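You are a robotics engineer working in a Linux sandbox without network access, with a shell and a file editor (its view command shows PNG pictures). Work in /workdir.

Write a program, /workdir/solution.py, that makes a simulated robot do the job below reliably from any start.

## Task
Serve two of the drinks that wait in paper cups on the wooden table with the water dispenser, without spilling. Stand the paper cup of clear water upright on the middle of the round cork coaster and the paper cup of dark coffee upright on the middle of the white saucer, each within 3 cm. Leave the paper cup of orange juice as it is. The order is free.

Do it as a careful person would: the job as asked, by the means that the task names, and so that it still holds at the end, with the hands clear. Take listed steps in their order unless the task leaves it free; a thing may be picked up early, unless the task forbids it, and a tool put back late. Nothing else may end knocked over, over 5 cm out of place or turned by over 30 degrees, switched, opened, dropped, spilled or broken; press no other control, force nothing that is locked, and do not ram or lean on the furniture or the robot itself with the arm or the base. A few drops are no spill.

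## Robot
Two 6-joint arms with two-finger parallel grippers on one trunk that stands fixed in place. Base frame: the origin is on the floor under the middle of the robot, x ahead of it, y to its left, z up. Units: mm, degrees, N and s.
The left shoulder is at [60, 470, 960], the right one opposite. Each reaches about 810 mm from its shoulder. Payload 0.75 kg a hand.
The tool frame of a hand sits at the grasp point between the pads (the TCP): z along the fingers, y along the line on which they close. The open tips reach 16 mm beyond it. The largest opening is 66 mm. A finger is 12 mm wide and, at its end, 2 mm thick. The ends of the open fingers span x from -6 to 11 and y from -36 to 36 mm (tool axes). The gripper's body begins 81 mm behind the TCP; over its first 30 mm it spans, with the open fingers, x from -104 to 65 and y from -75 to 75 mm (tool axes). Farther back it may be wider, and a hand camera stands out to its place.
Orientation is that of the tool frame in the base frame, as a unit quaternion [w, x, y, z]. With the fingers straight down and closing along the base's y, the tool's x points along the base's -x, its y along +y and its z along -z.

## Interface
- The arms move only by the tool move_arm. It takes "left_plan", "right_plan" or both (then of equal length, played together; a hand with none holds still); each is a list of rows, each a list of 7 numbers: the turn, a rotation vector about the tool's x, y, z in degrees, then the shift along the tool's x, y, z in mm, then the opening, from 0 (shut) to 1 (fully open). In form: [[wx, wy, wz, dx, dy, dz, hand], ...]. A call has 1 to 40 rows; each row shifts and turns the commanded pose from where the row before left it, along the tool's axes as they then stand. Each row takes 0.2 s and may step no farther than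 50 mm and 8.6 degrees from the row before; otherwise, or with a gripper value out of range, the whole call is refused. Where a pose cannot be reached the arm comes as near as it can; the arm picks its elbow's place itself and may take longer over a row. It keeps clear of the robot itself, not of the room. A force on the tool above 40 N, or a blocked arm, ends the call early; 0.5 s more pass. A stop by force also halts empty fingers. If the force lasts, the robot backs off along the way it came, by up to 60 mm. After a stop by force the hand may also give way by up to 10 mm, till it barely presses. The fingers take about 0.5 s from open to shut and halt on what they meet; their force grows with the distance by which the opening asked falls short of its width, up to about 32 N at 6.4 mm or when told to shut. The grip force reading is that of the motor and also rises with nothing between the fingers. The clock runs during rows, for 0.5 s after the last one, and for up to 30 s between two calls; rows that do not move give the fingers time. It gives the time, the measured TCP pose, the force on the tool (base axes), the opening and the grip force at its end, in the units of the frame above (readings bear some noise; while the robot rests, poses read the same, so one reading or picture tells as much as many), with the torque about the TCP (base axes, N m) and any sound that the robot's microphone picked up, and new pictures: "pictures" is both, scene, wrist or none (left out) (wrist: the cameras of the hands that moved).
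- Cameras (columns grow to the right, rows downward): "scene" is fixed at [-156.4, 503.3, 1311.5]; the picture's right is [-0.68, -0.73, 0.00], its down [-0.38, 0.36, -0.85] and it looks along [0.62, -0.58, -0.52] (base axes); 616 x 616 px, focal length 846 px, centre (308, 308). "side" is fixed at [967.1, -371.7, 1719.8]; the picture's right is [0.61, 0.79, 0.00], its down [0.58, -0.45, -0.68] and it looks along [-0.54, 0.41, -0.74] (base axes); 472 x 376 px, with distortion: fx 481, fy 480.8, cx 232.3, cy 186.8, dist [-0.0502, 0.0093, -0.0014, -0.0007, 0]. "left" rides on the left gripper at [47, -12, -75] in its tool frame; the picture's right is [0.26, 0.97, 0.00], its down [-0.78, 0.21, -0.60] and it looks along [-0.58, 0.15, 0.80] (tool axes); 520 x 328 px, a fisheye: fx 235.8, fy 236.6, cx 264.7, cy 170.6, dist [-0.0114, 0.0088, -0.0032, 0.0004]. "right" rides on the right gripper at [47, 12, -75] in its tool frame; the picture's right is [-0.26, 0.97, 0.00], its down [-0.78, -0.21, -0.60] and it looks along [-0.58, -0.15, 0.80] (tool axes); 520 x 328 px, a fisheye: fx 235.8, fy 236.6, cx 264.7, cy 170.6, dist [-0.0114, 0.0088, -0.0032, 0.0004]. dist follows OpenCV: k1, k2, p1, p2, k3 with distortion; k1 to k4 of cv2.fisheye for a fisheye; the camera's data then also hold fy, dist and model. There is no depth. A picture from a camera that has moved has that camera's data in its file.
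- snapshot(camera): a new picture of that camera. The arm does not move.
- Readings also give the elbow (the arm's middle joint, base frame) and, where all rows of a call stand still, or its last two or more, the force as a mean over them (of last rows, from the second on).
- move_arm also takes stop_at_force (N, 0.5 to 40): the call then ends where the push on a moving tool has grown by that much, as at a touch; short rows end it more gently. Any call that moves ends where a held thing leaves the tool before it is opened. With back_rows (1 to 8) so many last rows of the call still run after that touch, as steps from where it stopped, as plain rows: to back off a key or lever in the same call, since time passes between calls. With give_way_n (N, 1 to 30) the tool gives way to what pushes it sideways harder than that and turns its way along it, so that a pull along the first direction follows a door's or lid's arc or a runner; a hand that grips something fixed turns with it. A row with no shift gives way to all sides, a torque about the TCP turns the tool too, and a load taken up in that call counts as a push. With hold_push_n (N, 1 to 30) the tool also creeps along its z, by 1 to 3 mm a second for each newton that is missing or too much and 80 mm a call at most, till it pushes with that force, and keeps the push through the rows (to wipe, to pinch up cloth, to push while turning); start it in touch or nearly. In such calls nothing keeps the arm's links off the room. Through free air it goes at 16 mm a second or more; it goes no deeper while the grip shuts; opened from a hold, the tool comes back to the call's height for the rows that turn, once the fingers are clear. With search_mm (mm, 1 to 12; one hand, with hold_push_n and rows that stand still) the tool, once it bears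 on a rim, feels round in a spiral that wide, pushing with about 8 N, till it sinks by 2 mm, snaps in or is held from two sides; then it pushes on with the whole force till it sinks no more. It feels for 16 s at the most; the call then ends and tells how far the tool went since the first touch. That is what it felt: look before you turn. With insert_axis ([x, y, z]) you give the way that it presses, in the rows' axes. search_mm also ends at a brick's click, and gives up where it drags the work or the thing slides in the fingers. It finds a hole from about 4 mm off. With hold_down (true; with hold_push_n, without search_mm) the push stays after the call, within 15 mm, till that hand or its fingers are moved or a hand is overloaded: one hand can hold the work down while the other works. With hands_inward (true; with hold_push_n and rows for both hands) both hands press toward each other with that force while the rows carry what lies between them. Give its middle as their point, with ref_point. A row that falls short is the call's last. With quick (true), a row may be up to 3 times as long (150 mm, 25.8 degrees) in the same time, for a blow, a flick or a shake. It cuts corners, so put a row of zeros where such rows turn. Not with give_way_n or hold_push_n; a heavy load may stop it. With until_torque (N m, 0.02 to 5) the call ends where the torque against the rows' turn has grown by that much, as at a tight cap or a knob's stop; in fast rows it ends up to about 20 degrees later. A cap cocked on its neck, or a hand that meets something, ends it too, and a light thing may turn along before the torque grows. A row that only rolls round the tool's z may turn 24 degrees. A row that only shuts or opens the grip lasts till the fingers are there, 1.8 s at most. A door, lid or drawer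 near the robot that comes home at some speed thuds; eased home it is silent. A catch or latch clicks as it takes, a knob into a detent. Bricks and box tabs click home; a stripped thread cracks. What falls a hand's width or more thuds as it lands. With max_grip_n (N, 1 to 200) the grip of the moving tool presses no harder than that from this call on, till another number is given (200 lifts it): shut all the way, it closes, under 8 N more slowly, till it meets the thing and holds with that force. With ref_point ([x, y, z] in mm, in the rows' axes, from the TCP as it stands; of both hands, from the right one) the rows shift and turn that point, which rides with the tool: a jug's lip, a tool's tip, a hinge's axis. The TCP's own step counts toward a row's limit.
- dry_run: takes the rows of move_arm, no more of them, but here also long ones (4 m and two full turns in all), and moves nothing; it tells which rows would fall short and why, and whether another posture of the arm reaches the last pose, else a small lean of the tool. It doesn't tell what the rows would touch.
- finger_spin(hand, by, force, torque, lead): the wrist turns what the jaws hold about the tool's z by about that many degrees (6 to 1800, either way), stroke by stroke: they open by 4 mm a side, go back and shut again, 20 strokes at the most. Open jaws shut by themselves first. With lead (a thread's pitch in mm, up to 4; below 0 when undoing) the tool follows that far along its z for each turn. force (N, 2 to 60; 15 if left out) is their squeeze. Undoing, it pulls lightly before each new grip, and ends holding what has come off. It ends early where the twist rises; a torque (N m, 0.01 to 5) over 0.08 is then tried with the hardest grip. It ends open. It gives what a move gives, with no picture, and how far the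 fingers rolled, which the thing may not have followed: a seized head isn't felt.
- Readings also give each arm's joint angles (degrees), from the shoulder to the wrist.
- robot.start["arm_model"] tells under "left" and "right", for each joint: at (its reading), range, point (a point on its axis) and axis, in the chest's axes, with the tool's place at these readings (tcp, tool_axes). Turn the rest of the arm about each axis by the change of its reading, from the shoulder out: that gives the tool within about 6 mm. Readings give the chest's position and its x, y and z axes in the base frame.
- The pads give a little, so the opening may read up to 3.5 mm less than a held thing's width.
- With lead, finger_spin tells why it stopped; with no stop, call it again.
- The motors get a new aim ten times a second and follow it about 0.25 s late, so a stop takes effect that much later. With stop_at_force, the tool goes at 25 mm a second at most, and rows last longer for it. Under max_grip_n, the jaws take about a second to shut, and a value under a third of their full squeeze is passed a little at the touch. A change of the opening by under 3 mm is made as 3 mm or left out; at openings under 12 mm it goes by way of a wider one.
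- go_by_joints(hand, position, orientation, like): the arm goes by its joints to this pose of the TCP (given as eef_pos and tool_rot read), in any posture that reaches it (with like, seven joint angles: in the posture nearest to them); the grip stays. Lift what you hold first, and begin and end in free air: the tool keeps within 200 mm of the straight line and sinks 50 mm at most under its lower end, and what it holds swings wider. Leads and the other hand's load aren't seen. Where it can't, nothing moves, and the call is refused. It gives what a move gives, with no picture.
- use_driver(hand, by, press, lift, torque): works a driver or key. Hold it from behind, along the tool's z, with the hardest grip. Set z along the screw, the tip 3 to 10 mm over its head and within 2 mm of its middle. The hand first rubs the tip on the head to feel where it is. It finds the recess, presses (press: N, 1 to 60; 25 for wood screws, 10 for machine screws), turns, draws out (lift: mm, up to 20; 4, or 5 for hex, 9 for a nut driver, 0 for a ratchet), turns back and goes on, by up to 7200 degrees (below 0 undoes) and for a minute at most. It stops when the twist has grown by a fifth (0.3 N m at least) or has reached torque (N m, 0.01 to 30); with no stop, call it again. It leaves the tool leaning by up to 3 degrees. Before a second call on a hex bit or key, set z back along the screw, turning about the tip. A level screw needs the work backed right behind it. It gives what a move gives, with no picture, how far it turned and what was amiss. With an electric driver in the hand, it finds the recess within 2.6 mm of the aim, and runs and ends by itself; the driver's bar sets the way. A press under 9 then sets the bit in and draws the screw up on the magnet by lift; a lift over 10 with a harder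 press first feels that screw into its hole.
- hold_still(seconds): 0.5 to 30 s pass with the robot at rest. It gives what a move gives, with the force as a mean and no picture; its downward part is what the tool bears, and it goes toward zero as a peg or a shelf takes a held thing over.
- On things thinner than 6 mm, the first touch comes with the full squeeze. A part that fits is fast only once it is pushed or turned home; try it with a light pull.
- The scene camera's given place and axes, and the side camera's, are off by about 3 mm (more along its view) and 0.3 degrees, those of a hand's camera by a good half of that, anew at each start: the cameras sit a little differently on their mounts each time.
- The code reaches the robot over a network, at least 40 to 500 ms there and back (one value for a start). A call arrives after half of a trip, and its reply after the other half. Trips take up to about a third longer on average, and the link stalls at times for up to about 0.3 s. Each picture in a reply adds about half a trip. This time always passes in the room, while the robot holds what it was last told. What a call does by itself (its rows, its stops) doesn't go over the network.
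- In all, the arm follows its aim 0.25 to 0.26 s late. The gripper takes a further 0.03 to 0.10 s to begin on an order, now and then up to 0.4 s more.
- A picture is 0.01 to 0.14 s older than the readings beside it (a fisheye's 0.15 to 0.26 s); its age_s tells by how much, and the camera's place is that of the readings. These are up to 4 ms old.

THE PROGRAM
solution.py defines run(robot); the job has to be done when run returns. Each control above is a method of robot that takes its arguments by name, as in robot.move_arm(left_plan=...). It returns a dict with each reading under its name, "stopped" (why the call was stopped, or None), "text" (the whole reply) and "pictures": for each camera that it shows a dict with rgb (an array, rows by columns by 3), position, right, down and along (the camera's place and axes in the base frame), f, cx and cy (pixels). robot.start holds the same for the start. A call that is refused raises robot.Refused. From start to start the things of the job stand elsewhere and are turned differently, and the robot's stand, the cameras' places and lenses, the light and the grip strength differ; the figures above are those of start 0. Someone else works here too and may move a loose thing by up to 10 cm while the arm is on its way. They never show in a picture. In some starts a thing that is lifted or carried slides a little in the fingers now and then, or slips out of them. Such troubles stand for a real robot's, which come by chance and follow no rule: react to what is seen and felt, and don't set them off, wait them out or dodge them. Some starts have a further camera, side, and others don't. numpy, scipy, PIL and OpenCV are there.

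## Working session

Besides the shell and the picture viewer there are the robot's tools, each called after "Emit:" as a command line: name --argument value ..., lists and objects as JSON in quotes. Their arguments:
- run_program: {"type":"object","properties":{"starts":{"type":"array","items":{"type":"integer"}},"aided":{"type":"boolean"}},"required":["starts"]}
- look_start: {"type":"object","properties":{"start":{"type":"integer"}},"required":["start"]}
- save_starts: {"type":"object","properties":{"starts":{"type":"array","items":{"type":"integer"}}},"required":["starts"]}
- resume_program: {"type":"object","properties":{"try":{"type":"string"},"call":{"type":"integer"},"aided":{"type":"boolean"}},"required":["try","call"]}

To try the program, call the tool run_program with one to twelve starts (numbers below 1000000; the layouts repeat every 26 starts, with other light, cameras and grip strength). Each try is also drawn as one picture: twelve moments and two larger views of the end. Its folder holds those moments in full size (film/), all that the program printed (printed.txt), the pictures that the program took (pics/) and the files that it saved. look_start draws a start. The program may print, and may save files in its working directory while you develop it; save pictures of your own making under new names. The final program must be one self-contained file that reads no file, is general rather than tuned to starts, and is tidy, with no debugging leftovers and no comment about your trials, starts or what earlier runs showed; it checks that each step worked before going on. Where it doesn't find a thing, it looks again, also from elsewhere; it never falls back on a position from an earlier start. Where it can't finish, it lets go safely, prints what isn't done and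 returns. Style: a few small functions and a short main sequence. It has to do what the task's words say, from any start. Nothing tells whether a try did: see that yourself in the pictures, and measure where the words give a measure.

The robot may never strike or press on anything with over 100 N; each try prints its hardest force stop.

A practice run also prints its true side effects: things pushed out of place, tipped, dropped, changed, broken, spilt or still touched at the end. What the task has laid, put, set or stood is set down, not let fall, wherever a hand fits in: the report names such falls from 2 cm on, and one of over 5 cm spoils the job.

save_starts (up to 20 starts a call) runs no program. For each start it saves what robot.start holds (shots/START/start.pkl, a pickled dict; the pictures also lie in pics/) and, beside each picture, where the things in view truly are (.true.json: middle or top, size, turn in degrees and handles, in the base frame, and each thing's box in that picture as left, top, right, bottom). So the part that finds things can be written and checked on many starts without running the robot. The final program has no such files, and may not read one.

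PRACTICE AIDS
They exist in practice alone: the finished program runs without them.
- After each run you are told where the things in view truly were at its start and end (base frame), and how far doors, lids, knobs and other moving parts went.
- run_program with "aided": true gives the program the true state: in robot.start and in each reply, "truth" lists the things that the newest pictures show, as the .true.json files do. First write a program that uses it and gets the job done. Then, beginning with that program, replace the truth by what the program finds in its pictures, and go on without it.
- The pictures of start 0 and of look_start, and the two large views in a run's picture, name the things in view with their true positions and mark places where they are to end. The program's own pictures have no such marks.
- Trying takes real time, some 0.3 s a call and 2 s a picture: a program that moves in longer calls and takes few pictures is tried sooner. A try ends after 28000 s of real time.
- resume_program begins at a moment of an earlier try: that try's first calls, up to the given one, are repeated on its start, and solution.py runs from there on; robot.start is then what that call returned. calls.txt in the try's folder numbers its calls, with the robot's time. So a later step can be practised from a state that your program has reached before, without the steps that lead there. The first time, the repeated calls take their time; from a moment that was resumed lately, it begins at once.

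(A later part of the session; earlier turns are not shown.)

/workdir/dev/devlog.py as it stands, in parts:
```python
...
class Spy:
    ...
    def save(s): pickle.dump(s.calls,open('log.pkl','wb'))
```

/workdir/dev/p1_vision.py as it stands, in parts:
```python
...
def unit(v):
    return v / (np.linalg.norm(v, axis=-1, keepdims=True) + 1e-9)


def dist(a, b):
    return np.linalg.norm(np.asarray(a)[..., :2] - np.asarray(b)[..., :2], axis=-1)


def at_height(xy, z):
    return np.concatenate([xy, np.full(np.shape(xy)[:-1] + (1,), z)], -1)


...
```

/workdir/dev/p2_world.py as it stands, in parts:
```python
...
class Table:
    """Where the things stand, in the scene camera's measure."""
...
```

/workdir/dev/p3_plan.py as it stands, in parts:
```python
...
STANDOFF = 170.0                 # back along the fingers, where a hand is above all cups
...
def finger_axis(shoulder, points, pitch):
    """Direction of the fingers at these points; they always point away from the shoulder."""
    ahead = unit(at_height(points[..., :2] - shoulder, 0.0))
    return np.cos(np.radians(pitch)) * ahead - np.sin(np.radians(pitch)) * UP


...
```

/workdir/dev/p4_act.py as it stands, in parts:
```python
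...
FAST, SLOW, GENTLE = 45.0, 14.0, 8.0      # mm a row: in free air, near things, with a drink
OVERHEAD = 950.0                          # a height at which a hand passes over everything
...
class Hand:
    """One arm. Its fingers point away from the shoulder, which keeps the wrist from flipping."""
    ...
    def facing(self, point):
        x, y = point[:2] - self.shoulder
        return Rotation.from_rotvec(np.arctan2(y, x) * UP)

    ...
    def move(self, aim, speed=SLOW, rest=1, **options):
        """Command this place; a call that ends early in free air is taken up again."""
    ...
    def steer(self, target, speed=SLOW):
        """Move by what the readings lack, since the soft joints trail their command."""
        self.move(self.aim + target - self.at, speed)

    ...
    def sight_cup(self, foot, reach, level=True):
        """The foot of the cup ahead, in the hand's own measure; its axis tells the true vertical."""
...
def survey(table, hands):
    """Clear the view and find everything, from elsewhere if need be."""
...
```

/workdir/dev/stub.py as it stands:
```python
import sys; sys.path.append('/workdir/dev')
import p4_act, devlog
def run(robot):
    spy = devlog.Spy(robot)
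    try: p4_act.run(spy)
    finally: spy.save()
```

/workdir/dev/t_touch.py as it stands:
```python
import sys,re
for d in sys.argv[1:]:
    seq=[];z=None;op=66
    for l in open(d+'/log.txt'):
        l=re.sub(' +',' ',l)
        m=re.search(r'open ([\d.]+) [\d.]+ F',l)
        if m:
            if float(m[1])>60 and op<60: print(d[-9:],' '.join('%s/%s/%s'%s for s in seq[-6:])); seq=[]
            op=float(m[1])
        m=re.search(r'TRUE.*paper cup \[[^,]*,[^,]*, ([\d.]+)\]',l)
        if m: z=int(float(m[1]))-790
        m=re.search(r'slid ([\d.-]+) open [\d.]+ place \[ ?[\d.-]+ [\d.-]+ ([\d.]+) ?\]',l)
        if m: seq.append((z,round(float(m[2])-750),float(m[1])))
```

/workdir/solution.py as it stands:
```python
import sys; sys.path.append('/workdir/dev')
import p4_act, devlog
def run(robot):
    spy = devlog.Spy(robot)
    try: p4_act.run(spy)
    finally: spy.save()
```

```bash
cd /workdir; python dev/digest.py runs/014_*; python dev/t_touch.py runs/014_*; grep -h "nudge\|error" runs/014_*/log.txt; grep -v "^  look" runs/014_start41/log.txt | grep -B3 -A1 "slid -[3-9]\|slid -[1-9][0-9]" | cut -c1-170 | head -90
```

```text
== runs/014_start32 The coffee is on the saucer. | The water is on the coaster.
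   PLAN [water, right, 38, [378.8, 6.4], coffee, left, 50, [278.1, 120.8]]
      disc 0.48 seen-guess [ 0.7 2.4 -1.7]
     fits [0.7, 0.72, 0.7, 0.7, 0.51, 0.58] match min 0.83 slid [-0.25, -0.5, -0.75, -0.5, 0.5] open [47] tilt 3
   PLAN [coffee, left, 50, [278.7, 120.4]]
      disc 0.46 seen-guess [-1.4 4. 2.1]
     fits [0.85, 0.84, 0.83, 0.72, 0.73, 0.6] match min 0.68 slid [0.5, 0.25] open [48] tilt 2
   PLAN []
== runs/014_start41 The coffee is on the saucer. | The water is on the coaster.
   PLAN [coffee, left, 38, [510., 240.], water, left, 44, [484.5, -43.3], coffee, left, 38, [381.2, 66. ]]
     fits [0.8, 0.76, 0.72, 0.83, 0.72, 0.48] match min 0.9 slid [0.0, 0.25, 0.0, -0.25, 0.0, 0.5, 1.25] open [48] tilt 0
   PLAN [water, left, 44, [488.7, -42.4], coffee, left, 38, [376.8, 63.1]]
      disc 0.30 seen-guess [ 8.9 4.1 -2.5]
     fits [0.75, 0.73, 0.69, 0.82, 0.63, 0.53] match min 0.35 slid [1.25, 1.75, 2.0, -6.5, -6.25, -6.0, -6.25, -9.0, -8.75, -8.25, -6.75] open [47, 50] tilt 9
   PLAN [coffee, left, 38, [377.4, 64.1]]
      disc 0.47 seen-guess [ 8. 7.5 -4.9]
     fits [0.79, 0.76, 0.71, 0.83, 0.7, 0.48] match min 0.76 slid [0.5, 0.75, 0.5, 0.25, 0.5, 0.75, 2.0] open [47, 48] tilt 1
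   PLAN []
== runs/014_start43 The coffee is on the saucer. | The water is on the coaster.
   PLAN [coffee, left, 38, [327.2, 115.6], water, left, 38, [550., 40.], water, right, 38, [ 537.4, -101.3]]
      disc 0.46 seen-guess [-3.1 8. -0.7]
     fits [0.8, 0.73, 0.72, 0.88, 0.68, 0.51] match min 0.72 slid [1.5, 1.25, 2.0, 4.0] open [48] tilt 2
   PLAN [water, left, 38, [550., 40.], water, right, 38, [ 537.6, -101.5]]
     fits [0.81, 0.8, 0.74, 0.73, 0.65, 0.61] match min 0.83 slid [1.0, 1.25, 1.0, 1.75, 2.25] open [48, 49] tilt 2
   PLAN [water, right, 38, [ 537.8, -101.5]]
      disc 0.44 seen-guess [ 3.5 4.1 -3.4]
     fits [0.67, 0.7, 0.68, 0.74, 0.61, 0.61] match min 0.8 slid [0.0, -2.25, -2.5, -3.0, -2.75, -1.25] open [48] tilt 5
   PLAN []
4_start32 51/50/-0.25 27/26/-0.5 14/13/-0.75 9/8/-0.75 7/6/-0.5 6/6/0.5
4_start32 7/6/0.25 7/6/0.25 7/6/0.25 7/6/0.25 7/6/0.25 7/6/0.25
4_start41 7/7/0.0 5/4/-0.25 3/2/-0.25 0/0/0.0 0/-1/0.5 0/-1/1.25
4_start41 19/19/-9.0 15/14/-9.0 11/11/-9.0 9/9/-8.75 6/8/-8.25 6/6/-6.75
4_start41 32/31/0.5 20/20/0.5 14/13/0.25 9/8/0.5 6/6/0.75 6/5/2.0
4_start43 24/23/1.5 18/17/1.25 14/13/1.25 9/8/1.25 6/6/2.0 6/5/4.0
4_start43 27/26/1.25 15/14/1.0 7/6/1.0 2/1/1.0 0/0/1.75 0/-1/2.25
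4_start43 51/50/-2.25 29/27/-2.5 18/15/-3.0 13/11/-3.0 8/5/-2.75 6/5/-1.25
#26  error [ -9.2 -14.5   1. ]
  nudge 0.0
#83  error [  8.2 -28.8   2.1]
  nudge 0.0
#27  error [ 4.6 -8.  -2.4]
  nudge 0.0
#81  error [ 1.5 -7.7 -3.5]
  nudge 0.0
#140  error [ -4.2 -10.4  -0. ]
  nudge 0.0
  error [ 8.8  4.4 -5.5]
  nudge 0.0
#83  error [ 7.5  6.5 -7.2]
  nudge 0.0
#137  error [  6.2 -11.2  -1.6]
  nudge 0.0
#89  hold match 0.65 slid 2.00 open 47.0 place [544.5  13.9 787.1]
#92 t131.8 L 18 rows d [ -4.6 -79.2   1.8] at [482.6 -46.3 818.7] open 49.8 4.1 F [-6.3  7.8 -5.2] j456 [-0.3 22.1 -1.7]  
        TRUE paper cup [487.0, -47.0, 822.0] tilt 7
#93  hold match 0.35 slid -6.50 open 49.8 place [488.7 -42.3 784.2]
    saucer [376.1  65.1] 0.63;    coaster [485.3 -43.1] 0.69;    coffee [511.5 238.9] 0.77;    juice [613.1 437.9] 0.68;    water [474.2 -23.6] 0.43;
#96  hold match 0.35 slid -6.25 open 49.8 place [488.7 -42.3 784.5]
  disc 0.30 seen-guess [ 8.9  4.1 -2.5]
--
#98 t136.0 L 4 rows d [-2.7  4.1  2.8] at [486.7 -50.6 828.5] open 49.8 4.4 F [-13.9  14.7  -1.7] j456 [ 0.4 22.8 -2.6]  
        TRUE paper cup [491.0, -51.0, 832.0] tilt 7
#99        TRUE paper cup [491.0, -51.0, 832.0] tilt 8
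  hold match 0.35 slid -6.00 open 49.8 place [487.1 -46.1 794.5]
#100 t138.4 L 7 rows d [15.9  3.  13.5] at [491.6 -50.6 822.8] open 49.8 3.6 F [ 4.2 -6.8  3.8] j456 [-0.1 20.3 -2.1]  
        TRUE paper cup [497.0, -51.0, 826.0] tilt 9
#101  hold match 0.36 slid -6.25 open 49.8 place [492.  -46.1 788.5]
#102 t140.6 L 6 rows d [15.5 -0.7  8.8] at [489.  -46.8 806.3] open 49.8 4.7 F [ 4.5 -4.7  3.5] j456 [ 0.  17.4 -2.3]  
        TRUE paper cup [494.0, -47.0, 810.0] tilt 9
#103        TRUE paper cup [494.0, -47.0, 809.0] tilt 9
  hold match 0.47 slid -9.00 open 49.8 place [489.4 -42.3 769.3]
#104 t142.3 L 4 rows d [ 4.2 -0.8  3.7] at [488.6 -46.4 801.5] open 49.8 3.7 F [ 5.6 -6.   4.1] j456 [ 0.  16.8 -2.2]  
        TRUE paper cup [494.0, -47.0, 805.0] tilt 9
#105  hold match 0.51 slid -9.00 open 49.8 place [489.  -41.9 764.5]
#106 t143.8 L 3 rows d [ 2.  -0.6  2.3] at [488.6 -45.9 797.9] open 49.8 4.3 F [ 5.  -4.8  2.6] j456 [-0.3 16.4 -1.8]  
        TRUE paper cup [494.0, -46.0, 801.0] tilt 9
#107  hold match 0.55 slid -9.00 open 49.8 place [489.  -41.4 760.9]
#108 t145.4 L 3 rows d [ 1.7 -0.9  2.5] at [488.7 -45.8 795.5] open 49.8 3.9 F [-2.1  3.6  5.5] j456 [-0.4 16.1 -1.7]  
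        TRUE paper cup [494.0, -46.0, 799.0] tilt 8
#109  hold match 0.58 slid -8.75 open 49.8 place [489.1 -41.3 758.8]
#110 t146.9 L 3 rows d [ 1.7 -1.1  2.5] at [488.9 -46.1 794.1] open 49.8 4.3 F [-10.1  14.5   6.6] j456 [-0.8 15.8 -1.2]  
        TRUE paper cup [494.0, -47.0, 798.0] tilt 5 | coaster [487.0, -41.0, 753.0] tilt 0
#111        TRUE paper cup [494.0, -47.0, 796.0] tilt 1 | coaster [486.0, -40.0, 753.0] tilt 0
  hold match 0.67 slid -8.25 open 49.8 place [489.3 -41.6 757.9]
#112 t148.5 L 3 rows d [ 1.9 -1.1  2.3] at [488.3 -47.  791.1] open 49.8 4.2 F [-9.9 12.4  7.5] j456 [ 0.1 15.7 -2.2]  
        TRUE paper cup [494.0, -47.0, 796.0] tilt 0 | coaster [486.0, -41.0, 753.0] tilt 0
#113  hold match 0.76 slid -6.75 open 49.8 place [488.7 -42.5 756.4]
#114 t151.5 L 5 rows d [0. 0. 0.] at [488.2 -47.2 791. ] open 65.7 0.1 F [ 1.8 -2.1 -1.2] j456 [ 0.2 15.6 -2.3]  
```

View /workdir/runs/014_start41/film.png

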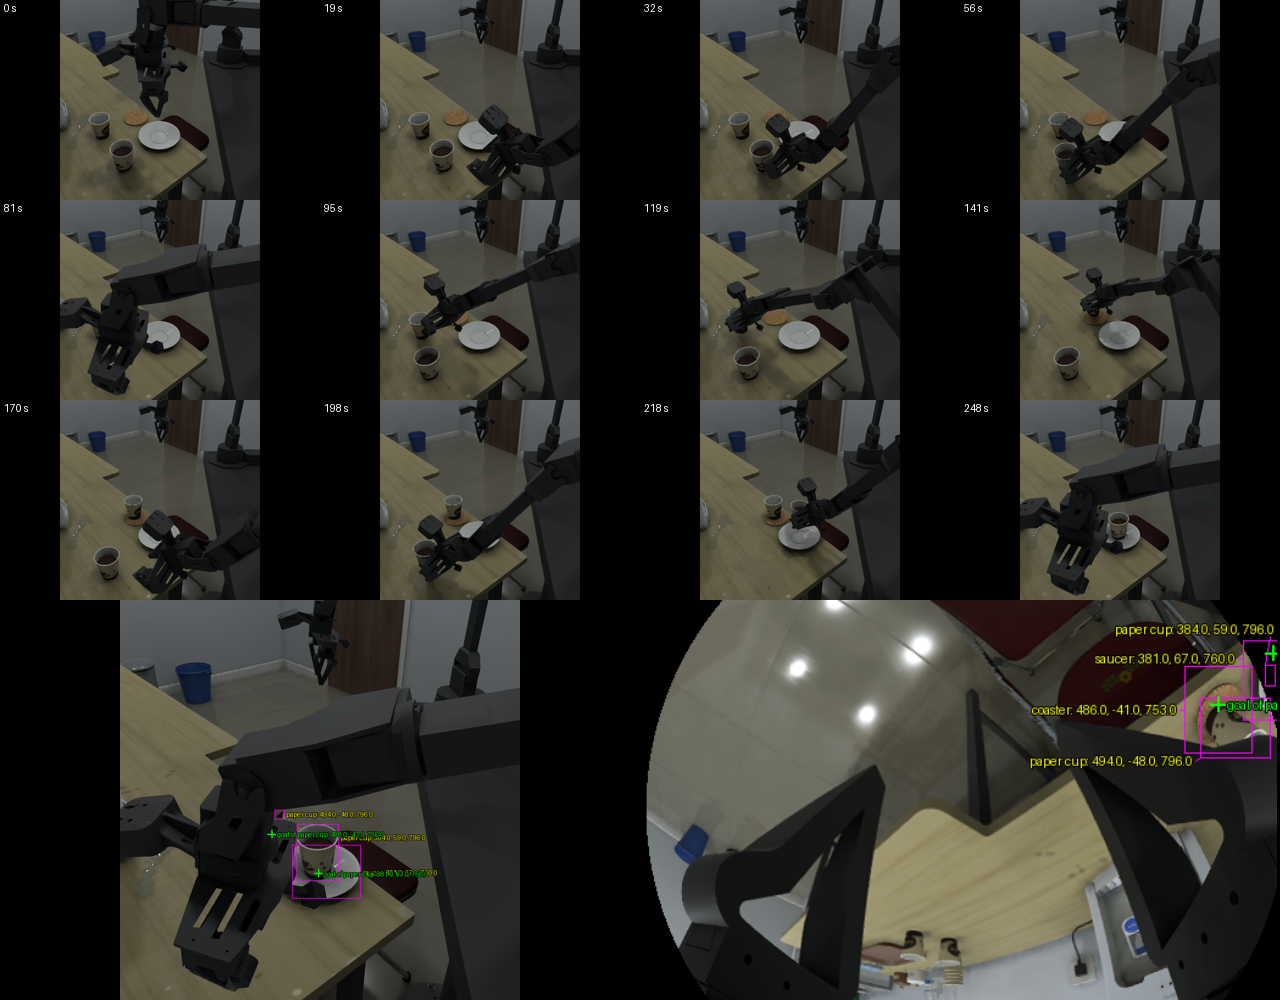

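```bash
cd /workdir; sed 's/^def run/p4_act.GRIP_N = 11.0\ndef run/' dev/stub.py > solution.py; cat solution.py; grep "look" runs/014_start41/log.txt | cut -c1-200 | sed -n 1,40p
```

```text
import sys; sys.path.append('/workdir/dev')
import p4_act, devlog
p4_act.GRIP_N = 11.0
def run(robot):
    spy = devlog.Spy(robot)
    try: p4_act.run(spy)
    finally: spy.save()
  look scene:#3    saucer [382.3  67.9] 0.7;
  look side:#4    saucer [375.4  68.9] 0.97;    coaster [484.5 -43.2] 0.85;    coffee [475.5 203.6] 0.76;    water [588.5  70.6] 0.71;
  look scene:#5    saucer [381.2  66. ] 0.71;
  look side:#6    saucer [375.6  68.9] 0.97;    coaster [484.5 -43.3] 0.86;    coffee [475.3 204. ] 0.77;    water [588.5  71. ] 0.71;
  look left:#7    coaster [471.4  -8.4] 0.59;    coffee [474.4 209.7] 0.62;    juice [618.8 439.1] 0.59;
  look scene:#10    saucer [382.2  67.7] 0.62;    coaster [486.2 -39. ] 0.86;    water [593.   67.7] 0.89;    coffee [480.2 201.9] 0.89;
  look side:#11    saucer [375.6  68.9] 0.97;    coaster [484.5 -43.3] 0.85;    coffee [475.6 203.5] 0.76;    water [588.6  70.4] 0.7;    juice [613.3 437.7] 0.68;
  look scene:#16    saucer [380.3  62.6] 0.56;    coaster [487.5 -40.7] 0.52;    water [593.1  67.5] 0.89;    coffee [480.2 202. ] 0.82;
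  look side:#17    saucer [375.5  68.9] 0.98;    coaster [484.4 -43.2] 0.85;    coffee [475.5 204.5] 0.77;    juice [613.3 438. ] 0.72;    water [588.6  70.6] 0.71;
  look scene:#34    saucer [379.5  69.5] 0.49;    coaster [486.2 -38.7] 0.86;    water [593.7  66.1] 0.45;
  look side:#35    saucer [375.5  68.7] 0.97;    coaster [484.5 -43. ] 0.86;    juice [613.3 437.5] 0.71;    water [588.6  70.6] 0.71;    coffee [494.2 294.7] 0.49;
  look scene:#60    saucer [376.8  63.1] 0.72;
  look side:#61    saucer [375.7  68.5] 0.97;    coaster [484.7 -43.2] 0.85;    coffee [511.4 238.1] 0.76;    water [588.7  70.2] 0.71;    juice [613.1 437.7] 0.67;
  look scene:#64    saucer [380.8  65.1] 0.93;    coffee [516.7 236.1] 0.81;    water [593.2  67.4] 0.78;
  look side:#65    saucer [375.5  69.1] 0.97;    coaster [484.6 -43.2] 0.85;    coffee [512.  237.8] 0.73;    juice [613.3 437.1] 0.71;    water [588.6  70.5] 0.7;
  look scene:#70    saucer [380.   66.1] 0.99;    coaster [484.2 -39.8] 0.56;    coffee [516.5 236.6] 0.82;    water [592.9  67.6] 0.65;
  look side:#71    saucer [375.6  68.8] 0.97;    coaster [484.6 -43.3] 0.86;    water [588.6  70.6] 0.71;    juice [613.4 438.1] 0.71;    coffee [513.  237.5] 0.54;
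  look scene:#90    saucer [380.   66.2] 0.99;    coaster [485.2 -39.4] 0.87;    coffee [517.  236.2] 0.84;
  look side:#91    saucer [372.5  67.7] 0.73;    coaster [484.6 -43.4] 0.86;    juice [613.3 437.6] 0.7;    water [529.4  48.4] 0.46;    coffee [511.8 239.3] 0.44;
  look scene:#94    saucer [379.9  66.1] 0.99;    coaster [485.9 -38.5] 0.56;    coffee [516.7 236.2] 0.87;
  look side:#95        TRUE paper cup [487.0, -47.0, 823.0] tilt 7
  look scene:#119    saucer [377.4  64.1] 0.73;
  look side:#120    saucer [374.7  69.1] 0.9;    coaster [482.1 -42.2] 0.61;    coffee [511.4 239. ] 0.76;    juice [613.1 438. ] 0.68;    water [489.3 -46.2] 0.65;
  look scene:#123    saucer [380.6  68.9] 0.52;    coaster [484.9 -38.3] 0.52;    coffee [516.7 236.2] 0.87;    water [493.5 -49.6] 0.87;
  look side:#124    saucer [374.2  70.1] 0.9;    coaster [482.1 -42.4] 0.59;    coffee [511.5 239. ] 0.76;    juice [613.3 437. ] 0.68;    water [489.2 -46.1] 0.64;
  look scene:#129    saucer [377.5  61.2] 0.67;    coffee [516.9 236. ] 0.78;    water [493.6 -50.1] 0.68;
  look side:#130    saucer [374.   70.2] 0.9;    coaster [482.3 -42.4] 0.6;    coffee [511.7 238.4] 0.76;    juice [613.3 437.8] 0.7;    water [489.3 -46.4] 0.64;
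  look scene:#147    saucer [376.   65.5] 0.66;    water [493.6 -49.7] 0.4;
  look side:#148    saucer [374.3  69.8] 0.9;    coaster [482.2 -42.4] 0.62;    juice [613.2 437.8] 0.71;    water [489.2 -46.2] 0.64;    coffee [453.6 220.1] 0.53;
  look scene:#153    saucer [381.4  67.3] 0.51;    water [493.6 -49.5] 0.59;
  look side:#154        TRUE paper cup [425.0, 118.0, 835.0] tilt 0
  look scene:#157    saucer [381.7  64.5] 0.86;    coaster [483. -37.] 0.54;    water [493.5 -49.6] 0.87;
  look side:#158        TRUE paper cup [379.0, 55.0, 848.0] tilt 1
  look scene:#180    saucer [381.3  63.1] 0.59;    coffee [383.2  57.6] 0.92;
  look side:#181    saucer [375.8  69.1] 0.69;    coaster [482.  -42.2] 0.62;    coffee [378.7  60.5] 0.83;    water [488.9 -46. ] 0.7;    juice [613.1 438.1] 0.66;
```

Emit:
run_program --starts '[41,43]' --aided true

```text
start 41: the program ran to its end; ended at 264 s after 201 calls; force stops 0; side effects: cup broken; cup broken; picture: runs/015_start41/film.png
truly, at the start (base frame, mm): paper cup middle [593.0, 69.0, 790.0], turned 83.0 degrees; coaster top [488.0, -42.0, 756.0], turned 150.0 degrees; paper cup middle [481.0, 202.0, 790.0], turned 145.0 degrees; saucer top [381.0, 67.0, 756.0], turned 46.0 degrees; coaster middle [488.0, -42.0, 753.0], turned 150.0 degrees; saucer middle [381.0, 67.0, 760.0], turned 46.0 degrees; paper cup middle [619.0, 436.0, 790.0], turned -45.0 degrees; hot tap lever middle [798.0, -29.0, 913.0], turned to -0.0 degrees (shut 0.0, open 13.0)
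truly, at the end (base frame, mm): paper cup middle [490.0, -47.0, 796.0], turned 73.0 degrees; coaster top [487.0, -42.0, 756.0], turned 150.0 degrees; paper cup middle [387.0, 64.0, 796.0], turned 122.0 degrees; saucer top [381.0, 67.0, 756.0], turned 45.0 degrees; paper cup middle [619.0, 436.0, 790.0], turned -45.0 degrees; saucer middle [381.0, 67.0, 760.0], turned 45.0 degrees; coaster middle [487.0, -42.0, 753.0], turned 150.0 degrees
truly, parts that move: hot tap lever turns from 0 (shut) to 13 (open) degrees: -0 at the start, -0 to -0 on the way, -0 at the end; cold tap lever turns from 0 (shut) to 13 (open) degrees: -0 at the start, -0 to -0 on the way, -0 at the end
The coffee is on the saucer.
The water is on the coaster.

start 43: the program ran to its end; ended at 335 s after 226 calls; force stops 0; side effects: cup tipped; cup broken; spilled 149 ml or g; something was spilt; picture: runs/015_start43/film.png
truly, at the start (base frame, mm): paper cup middle [584.0, 57.0, 790.0], turned 10.0 degrees; coaster top [543.0, -100.0, 756.0], turned 120.0 degrees; paper cup middle [503.0, 196.0, 790.0], turned -172.0 degrees; saucer top [338.0, 115.0, 756.0], turned -45.0 degrees; saucer middle [338.0, 115.0, 760.0], turned -45.0 degrees; coaster middle [543.0, -100.0, 753.0], turned 120.0 degrees; paper cup middle [593.0, 412.0, 790.0], turned -45.0 degrees
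truly, at the end (base frame, mm): paper cup middle [552.0, 27.0, 776.0], turned -36.0 degrees; coaster top [535.0, -102.0, 756.0], turned 119.0 degrees; paper cup middle [336.0, 109.0, 796.0], turned 171.0 degrees; saucer top [338.0, 114.0, 756.0], turned -45.0 degrees; paper cup middle [593.0, 412.0, 790.0], turned -45.0 degrees; saucer middle [338.0, 114.0, 760.0], turned -45.0 degrees; coaster middle [535.0, -102.0, 753.0], turned 119.0 degrees
truly, parts that move: hot tap lever turns from 0 (shut) to 13 (open) degrees: -0 at the start, -0 to -0 on the way, -0 at the end; cold tap lever turns from 0 (shut) to 13 (open) degrees: -0 at the start, -0 to -0 on the way, -0 at the end
Moving the water: the cup meets something on its way down.
Not done: can't find the water.
```

```bash
cd /workdir; cp dev/stub.py solution.py; python dev/digest.py runs/015_*; grep -v "^  look" runs/015_start43/log.txt | grep -v "^    [a-z]" | awk '/error/{n++} n>=3' | cut -c1-190 | head -80
```

```text
== runs/015_start41 The coffee is on the saucer. | The water is on the coaster.
   PLAN [coffee, left, 38, [510., 240.], water, left, 44, [484.5, -43.3], coffee, left, 38, [382.3, 66.5]]
     ! #26 t40.6 L 20 ['heard: crack']
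     fits [0.8, 0.75, 0.72, 0.81, 0.71, 0.48] match min 0.81 slid [0.25, 0.0, 0.25, 0.75, 1.0, 3.25] open [37, 38] tilt 2
   PLAN [water, left, 44, [489.6, -44.9], coffee, left, 38, [377.8, 63.2]]
     ! #86 t117.6 L 2 ['heard: crack']
      disc 0.44 seen-guess [ 3.9 1.7 -1.5]
     fits [0.75, 0.73, 0.7, 0.84, 0.65, 0.56] match min 0.56 slid [-0.25, 0.0, -0.25, -0.5, -0.25, 0.5, 0.75, 1.25, 6.75] open [39, 40, 41] tilt 3
   PLAN [coffee, left, 38, [377.4, 63.4]]
      disc 0.49 seen-guess [ 4.4 8.7 -0.8]
     fits [0.52, 0.52, 0.53, 0.54, 0.5, 0.45] match min 0.85 slid [0.0, 0.25, 0.5, 0.75, 2.25] open [36, 37] tilt 1
   PLAN []
== runs/015_start43 Moving the water: the cup meets something on its way down. | Not done: can't find the water.
   PLAN [coffee, left, 38, [327.3, 115.6], water, left, 38, [550., 40.], water, right, 38, [ 537.5, -101.3]]
     ! #24 t40.6 L 11 ['heard: crack']
      disc 0.47 seen-guess [-5.4 4.5 0.4]
     fits [0.8, 0.76, 0.73, 0.79, 0.68, 0.52] match min 0.68 slid [0.0, -0.75, -1.0, -0.5, -0.25, 0.25] open [39, 40, 41] tilt 3
   PLAN [water, left, 38, [550., 40.], water, right, 38, [ 537.7, -101.4]]
     fits [0.82, 0.8, 0.73, 0.71, 0.64, 0.62] match min 0.68 slid [-0.5, 0.0, -0.25, -0.5, -0.25, 0.25, 0.5, 1.0, 3.0] open [40, 41, 42] tilt 2
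   PLAN [water, right, 38, [ 537.8, -101.5]]
      disc 0.12 seen-guess [-0.3 3.9 2.5]
     ! #195 t289.3 R  ["right hand out of reach, approached as far as the arm can: row 1 (row 1: the arm can't take that pose from this posture; short by 0.0 mm and 3.0 degrees)"]
     fits [0.67, 0.72, 0.7, 0.76, 0.63, 0.6] match min 0.04 slid [-0.5, -14.25, 7.25, 7.0, 7.25, -25.0, 24.25, -10.0, -3.5, 24.25, 22.25, 24.75, -25.0] open [34, 37, 38, 39, 40, 41] tilt 114
#145  error [  5.3 -11.1  -1.9]
#146 t224.2 R 9 rows d [-24.    0.4 -19.6] at [561.   29.  779.9] open 40.2 9.0 F [10.4 10.1 -9.8] j456 [-0.4 16.9  1.1]  
        TRUE paper cup [556.0, 32.0, 790.0] tilt 0
#147  hold match 0.94 slid -0.50 open 40.2 place [549.9  36.3 749.5]
#148 t227.4 R 9 rows d [-28.2   0.3 -15.3] at [563.3  31.7 803.4] open 39.3 9.0 F [  5.    6.  -10.5] j456 [-0.1 21.8  1. ]  
        TRUE paper cup [559.0, 35.0, 813.0] tilt 0
#149        TRUE paper cup [559.0, 35.0, 815.0] tilt 0
  hold match 0.83 slid -0.50 open 39.3 place [552.2  39.  773. ]
#150 t229.5 R 4 rows d [-7.9 -0.3 -3. ] at [566.8  34.6 813.9] open 39.1 9.3 F [-3.  -2.8 -9.7] j456 [-0.5 23.2  1.3]  
        TRUE paper cup [562.0, 38.0, 824.0] tilt 0
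#151  hold match 0.78 slid -0.50 open 39.1 place [555.7  41.9 783.5]
#152 t234.6 R 17 rows d [ 35.8 -47.  -43.9] at [559.6 -34.8 827.9] open 40.9 8.5 F [14.8 14.1 -8.8] j456 [ 0.5 11.6  0.1]  
        TRUE paper cup [551.0, -35.0, 810.0] tilt 111
#153  hold match 0.33 slid -14.25 open 40.9 place [549.  -26.8 783.8]
#156 t241.7 R 18 rows d [ 35.2 -51.8 -43.3] at [ 548.5 -109.4  834.1] open 38.4 10.0 F [15.2 11.  -6.2] j456 [ 6.2  2.9 -5.4]  
        TRUE paper cup [537.0, -112.0, 814.0] tilt 112
#157  hold match 0.18 slid 7.25 open 38.4 place [ 538.5 -100.6  811.5]
#160  hold match 0.18 slid 7.00 open 38.4 place [ 538.5 -100.6  811.2]
  disc 0.12 seen-guess [-0.3  3.9  2.5]
  nudge 0.0
#164 t248.7 R 3 rows d [ 0.6 -0.1 -0.7] at [ 548.7 -110.2  835. ] open 38.2 9.1 F [14.4 10.1 -7.1] j456 [ 6.6  2.6 -5.9]  
        TRUE paper cup [537.0, -113.0, 815.0] tilt 112
#165  hold match 0.19 slid 7.25 open 38.2 place [ 538.8 -101.4  812.4]
#166 t251.8 R 9 rows d [24.6  0.3 19.6] at [ 551.4 -108.9  825.6] open 38.2 9.1 F [2.4 1.6 5.3] j456 [-0.1 -1.6  0.9]  
        TRUE paper cup [541.0, -111.0, 805.0] tilt 114
#167  hold match 0.16 slid -25.00 open 38.2 place [ 541.5 -100.   770.7]
#168 t253.8 R 4 rows d [7.2 1.1 1.4] at [ 548.9 -110.2  821. ] open 38.2 9.0 F [2.8 3.7 5.7] j456 [-2.6 -3.   3.3]  
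        TRUE paper cup [538.0, -112.0, 800.0] tilt 114
#169  hold match 0.16 slid 24.25 open 38.2 place [ 539.  -101.4  815.4]
#170 t258.4 R 17 rows d [-32.1  51.5  39.6] at [554.5 -41.2 814.2] open 38.2 8.8 F [-14.  -13.4   4.7] j456 [ 0.6  4.8 -0.1]  
        TRUE paper cup [543.0, -44.0, 796.0] tilt 105 | coaster [540.0, -99.0, 753.0] tilt 0
#171  hold match 0.29 slid -10.00 open 38.2 place [543.9 -33.2 774.3]
#174 t262.7 R 4 rows d [-5.3  0.2 -4.1] at [554.  -40.7 813.7] open 38.2 9.4 F [ 2.4  1.5 -1.6] j456 [0.  5.2 0.6]  
        TRUE paper cup [542.0, -44.0, 795.0] tilt 104 | coaster [539.0, -99.0, 753.0] tilt 0
#175  hold match 0.30 slid -10.00 open 38.2 place [543.4 -32.7 773.8]
#176 t264.7 R 4 rows d [-5.7 -0.5 -4.4] at [552.  -42.2 811.4] open 38.2 8.6 F [-2.2 -1.9 -4.1] j456 [0.  6.3 0.8]  
        TRUE paper cup [539.0, -46.0, 794.0] tilt 101 | coaster [535.0, -102.0, 753.0] tilt 0
#177  hold match 0.32 slid -3.50 open 38.2 place [541.4 -34.2 778. ]
#178 t266.6 R 3 rows d [-4.1 -0.7  0.2] at [552.7 -40.9 813.8] open 38.2 9.1 F [-8.7 -5.2 -4.5] j456 [ 0.9  7.1 -0.3]  
        TRUE paper cup [540.0, -44.0, 796.0] tilt 100
#179  hold match 0.34 slid -3.50 open 38.2 place [542.1 -32.9 780.4]
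#180 t271.4 R 18 rows d [-37.5  46.4  46. ] at [570.3  33.7 828.3] open 38.2 9.1 F [-18.8 -19.5   4. ] j456 [-0.7 19.5  1.6]  
        TRUE paper cup [558.0, 30.0, 810.0] tilt 102
#181  hold match 0.48 slid 24.25 open 38.2 place [559.2  41.  822.6]
  nudge 0.0
#185 t275.9 R 3 rows d [ 2.4  3.1 -2.8] at [565.8  34.6 823.3] open 38.2 8.9 F [11.1  9.1  1.1] j456 [-0.9 19.4  1.4]  
        TRUE paper cup [554.0, 30.0, 805.0] tilt 101
#186  hold match 0.47 slid 24.25 open 38.2 place [554.7  41.9 817.6]
#187 t279.1 R 10 rows d [30.1 -1.1 23.5] at [564.2  34.4 792.9] open 38.2 9.2 F [-14.1 -13.6   5.9] j456 [-0.3 15.3  1. ]  
        TRUE paper cup [551.0, 29.0, 778.0] tilt 87
#188  hold match 0.41 slid 22.25 open 38.2 place [553.   41.6 785.2]
#189 t282.1 R 6 rows d [14.3 -1.9 12.1] at [567.5  37.4 788. ] open 37.2 10.0 F [-17.4 -14.2  14.3] j456 [ 1.1 13.4 -0.3]  
        TRUE paper cup [553.0, 31.0, 776.0] tilt 84
#190  hold match 0.33 slid 24.75 open 37.2 place [556.3  44.6 782.9]
#191 t284.5 R 6 rows d [16.1 -1.7  7.7] at [569.9  36.3 781.2] open 37.0 8.9 F [11.1 10.8  8.5] j456 [ 1.5 10.3 -0.7]  
        TRUE paper cup [555.0, 30.0, 776.0] tilt 84
#192  hold match 0.14 slid 24.75 open 37.0 place [558.8  43.6 776.1]
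#193 t287.3 R 5 rows d [13.5  0.8  4.4] at [566.2  32.3 766.2] open 34.4 10.2 F [7.4 8.1 9.8] j456 [ 0.5  8.2 -0.1]  
        TRUE paper cup [552.0, 27.0, 776.0] tilt 84
#194  hold match 0.04 slid -25.00 open 34.4 place [555.1  39.6 711.3]
#195 t289.3 R 5 rows d [0. 0. 0.] at [564.8  33.5 766.2] open 65.9 0.0 F [-4.2 -4.4 -0.1] j456 [ 0.6  8.2 -0.2]  ["right hand out of reach, approached as far as the arm can: row 1 (row 1: th
#196 t291.3 R 6 rows d [13.  -1.1  4.1] at [565.4  33.  765.9] open 65.9 0.1 F [-2.2 -2.7 16.7] j456 [-2.3  2.9  2.7]  
#197 t292.9 R 4 rows d [-11.6   0.2  -9.6] at [563.   30.5 766. ] open 65.9 0.1 F [17.  20.3  1.8] j456 [-2.1  3.2  2.5]  
#198 t298.6 R 25 rows d [   5.6   -0.1 -196.1] at [444.6 -89.9 849.6] open 65.9 0.0 F [10.2 10.1 -7.1] j456 [ 1.2 -7.9 -0.3]  
#199 t300.6 R 5 rows d [-46.8   0.6 -38.8] at [441.4 -91.4 906.2] open 65.9 0.2 F [-1.2 -1.1 -9.5] j456 [ 1.2  1.7 -0.3]  
#200 t302.8 R 0 rows d [0. 0. 0.] at [ 421.5 -404.6  964.2] open 65.9 0.0 F [-0.7  1.3 -9.2] j456 [-0.1 63.3  0. ]  
#206 t310.0 L 0 rows d [0. 0. 0.] at [447.7 249.1 974. ] open 65.9 0.1 F [-14.3  10.   -4.8] j456 [ 0.  67.8 -0.2]  
#210 t314.9 L 0 rows d [0. 0. 0.] at [393.7  75.7 972.7] open 65.9 0.1 F [-15.2  17.   -5.3] j456 [ 0.2 74.9  0. ]  
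#214 t320.2 L 0 rows d [0. 0. 0.] at [424.5 403.9 968.2] open 65.9 0.0 F [15.6 -3.3  2. ] j456 [-0.1 63.9  0.2]  
#218 t325.1 R 0 rows d [0. 0. 0.] at [ 447.  -248.   973.6] open 65.9 0.1 F [-12.8  -7.1  -4.2] j456 [-0.1 67.4  0.2]  
#222 t329.9 R 0 rows d [0. 0. 0.] at [393.3 -75.  972.3] open 65.9 0.0 F [-13.6 -15.3  -5.9] j456 [ 0.1 75.3 -0.1]  
#226 t335.1 R 0 rows d [0. 0. 0.] at [ 424.1 -403.9  968.8] open 65.9 0.1 F [13.2  2.9  1.9] j456 [ 0. 64.  0.]  
```

```bash
cd /workdir/dev; cat > exp3.py <<'E'
"""Cycles of grasp, carry, set down at a given pinch height; logs the true slide and tilt."""
from p4_act import *
import p4_act, devlog
def run(robot, PITCH, H, DEPTH, N=8, GRIP=6.0, LIFT=31):
    spy=devlog.Spy(robot)
    try: body(spy,PITCH,H,DEPTH,N,GRIP,LIFT)
    except Trouble as t: print('trouble',t)
    finally: spy.save()
def body(robot,PITCH,H,DEPTH,N,GRIP,LIFT):
    hands={n:Hand(robot,n) for n in('left','right')}; table=Table(robot); survey(table,hands)
    hand=hands['left']; xy=table.things['coffee']; foot=at_height(xy,TABLE); hand.pitch=PITCH
    def true():
        T=[t for t in robot.calls[-1][2]['truth'] if t['name']=='paper cup' and 'centre' in t]
        if not T: return np.zeros(3),-1
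        t=min(T,key=lambda t:dist(t['centre'],hand.at)); return np.array(t['centre'],float),t.get('tilt')
    def station(back,h,depth):
        axis=finger_axis(hand.shoulder,foot,hand.pitch)
        return foot+h*UP+depth*unit(axis*[1,1,0])-back*axis
    hand.move(at_height(station(STANDOFF,36,0)[:2],OVERHEAD),FAST); hand.move(station(STANDOFF,36,0))
    for back,reach in((120,48),(80,15),(45,9),(22,6),(0,6)):
        foot=hand.sight_cup(foot,reach)
        for _ in range(3 if back<45 else 0):
            aside=hand.facing(hand.at).inv().apply(foot-hand.at)[1]
            if abs(aside)>1.5: hand.steer(hand.at+hand.facing(hand.at).apply([0,aside,0]))
        hand.steer(station(back,min(H,36),DEPTH))
    foot=hand.sight_cup(foot,6,False)
    for cyc in range(N):
        for _ in range(4):
            if np.linalg.norm(station(0,H,DEPTH)-hand.at)>2.5: hand.steer(station(0,H,DEPTH),GENTLE)
        hand.grip=0.0; hand.move(hand.aim,rest=10,max_grip_n=GRIP)
        rel=hand.facing(hand.at).inv().apply(hand.at-foot)
        c0,t0=true(); a0=hand.at.copy(); off0=hand.facing(a0).inv().apply(c0-a0); out=[]; op=hand.opening
        def note():
            c,t=true(); d=hand.facing(hand.at).inv().apply(c-hand.at)-off0
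            out.append('%+d/%+d/%d'%(round(d[0]),round(d[2]),t)); return d,t
        for _ in range(3):
            if a0[2]+LIFT-hand.at[2]>3: hand.steer(a0+LIFT*UP,GENTLE)
        note()
        side=hand.facing(a0).apply([-20,70,0])
        for tgt in (side,0*side):
            hand.steer(at_height((a0+tgt)[:2],hand.at[2]),GENTLE); d,t=note()
        if t>40: print(cyc,'rel',rel.round(),'open',op,out,'TIPPED'); return
        for _ in range(12):
            c,t=true(); gap=hand.at[2]+d[2]-a0[2]
            if gap<-1.5: break
            hand.steer(at_height(a0[:2],hand.at[2]-max(3,0.6*(gap-2))),GENTLE)
        note(); hand.grip=1.0; hand.move(hand.aim,rest=3)
        print(cyc,'rel',rel.round(),'open',op,' '.join(out),'end tilt',true()[1])
        foot=foot+true()[0]-c0
        foot=hand.sight_cup(foot,6,False)
E
cat > ../solution.py <<'E'
import sys; sys.path.append('/workdir/dev')
import exp3
def run(robot): exp3.run(robot, 34, 48, 0)
E
```

```text
(no output)
```

Emit:
run_program --starts '[41,43]' --aided true

```text
start 41: the program ran to its end; ended at 312 s after 169 calls; force stops 0; side effects: none; picture: runs/016_start41/film.png
truly, at the start (base frame, mm): paper cup middle [593.0, 69.0, 790.0], turned 83.0 degrees; coaster top [488.0, -42.0, 756.0], turned 150.0 degrees; paper cup middle [481.0, 202.0, 790.0], turned 145.0 degrees; saucer top [381.0, 67.0, 756.0], turned 46.0 degrees; coaster middle [488.0, -42.0, 753.0], turned 150.0 degrees; saucer middle [381.0, 67.0, 760.0], turned 46.0 degrees; paper cup middle [619.0, 436.0, 790.0], turned -45.0 degrees; hot tap lever middle [798.0, -29.0, 913.0], turned to -0.0 degrees (shut 0.0, open 13.0)
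truly, at the end (base frame, mm): paper cup middle [593.0, 69.0, 790.0], turned 83.0 degrees; coaster top [488.0, -42.0, 756.0], turned 150.0 degrees; paper cup middle [488.0, 185.0, 790.0], turned 139.0 degrees; saucer top [381.0, 67.0, 756.0], turned 46.0 degrees; saucer middle [381.0, 67.0, 760.0], turned 46.0 degrees; coaster middle [488.0, -42.0, 753.0], turned 150.0 degrees; paper cup middle [619.0, 436.0, 790.0], turned -45.0 degrees; drip grille middle [833.0, -60.0, 776.0], turned -45.0 degrees; drip tray middle [833.0, -61.0, 767.0], turned -45.0 degrees
truly, parts that move: hot tap lever turns from 0 (shut) to 13 (open) degrees: -0 at the start, -0 to -0 on the way, -0 at the end
0 rel [-1.  1. 48.] open 51.4 +1/+0/0 +0/-1/0 +0/+0/1 +0/+3/0 end tilt 0
1 rel [ 2. -0. 48.] open 51.4 +0/+0/1 +0/-1/1 +0/+0/1 +0/+1/0 end tilt 0
2 rel [ 2. -1. 48.] open 51.0 +0/+0/1 -3/-4/1 -3/-4/2 -3/-2/0 end tilt 0
3 rel [ 1.  1. 48.] open 50.8 +0/+1/1 +0/+1/1 +0/+0/1 -1/+2/0 end tilt 0
4 rel [-3. -1. 45.] open 51.0 +0/+0/1 +1/+0/1 +0/+0/1 -1/+2/0 end tilt 0
5 rel [ 2. -1. 51.] open 51.4 +0/+0/1 -2/-1/3 -2/-2/4 -4/+2/0 end tilt 0
6 rel [ 0. -1. 47.] open 51.0 +1/-7/11 +1/-7/11 +1/-8/12 +3/-3/10 end tilt 0
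7 rel [ 1. -1. 49.] open 51.9 +0/+0/1 +0/+0/1 +0/-1/3 +0/+1/0 end tilt 0

start 43: the program ran to its end; ended at 327 s after 168 calls; force stops 0; side effects: none; picture: runs/016_start43/film.png
truly, at the start (base frame, mm): paper cup middle [584.0, 57.0, 790.0], turned 10.0 degrees; coaster top [543.0, -100.0, 756.0], turned 120.0 degrees; paper cup middle [503.0, 196.0, 790.0], turned -172.0 degrees; saucer top [338.0, 115.0, 756.0], turned -45.0 degrees; saucer middle [338.0, 115.0, 760.0], turned -45.0 degrees; coaster middle [543.0, -100.0, 753.0], turned 120.0 degrees; paper cup middle [593.0, 412.0, 790.0], turned -45.0 degrees
truly, at the end (base frame, mm): paper cup middle [584.0, 57.0, 790.0], turned 10.0 degrees; coaster top [543.0, -100.0, 756.0], turned 120.0 degrees; paper cup middle [500.0, 174.0, 790.0], turned -175.0 degrees; saucer top [338.0, 115.0, 756.0], turned -45.0 degrees; saucer middle [338.0, 115.0, 760.0], turned -45.0 degrees; paper cup middle [593.0, 412.0, 790.0], turned -45.0 degrees; coaster middle [543.0, -100.0, 753.0], turned 120.0 degrees; hot tap lever middle [833.0, -65.0, 913.0], turned to -0.0 degrees (shut 0.0, open 13.0)
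truly, parts that move: hot tap lever turns from 0 (shut) to 13 (open) degrees: -0 at the start, -0 to -0 on the way, -0 at the end
0 rel [ 0.  1. 49.] open 51.9 +0/+1/1 -1/+0/1 +0/+0/2 +0/+4/0 end tilt 0
1 rel [ 3. -0. 50.] open 52.9 +0/+0/1 -1/-1/2 +0/+0/2 +0/+1/0 end tilt 0
2 rel [-1. -2. 43.] open 51.2 +0/+0/1 -1/-1/1 +0/+0/2 +0/+2/0 end tilt 0
3 rel [ 2. -0. 50.] open 52.4 +0/-1/1 -1/+0/1 +1/+0/2 +0/+0/1 end tilt 0
4 rel [-1.  1. 47.] open 52.2 +0/+1/1 +0/+0/1 -2/+0/1 -1/+3/0 end tilt 0
5 rel [ 2. -1. 51.] open 52.2 +0/+0/1 -1/-1/1 -1/-2/3 -1/+0/0 end tilt 0
6 rel [ 1. -2. 45.] open 51.7 -1/-9/7 -2/-9/7 -1/-10/7 +0/-5/7 end tilt 0
7 rel [ 0. -2. 46.] open 51.9 -2/-2/1 -2/-10/6 -1/-9/7 -1/-5/0 end tilt 0
```

```bash
cd /workdir; sed -i 's/exp3.run(robot, .*/exp3.run(robot, 38, 32, -4, 16)/' solution.py
```

```text
(no output)
```

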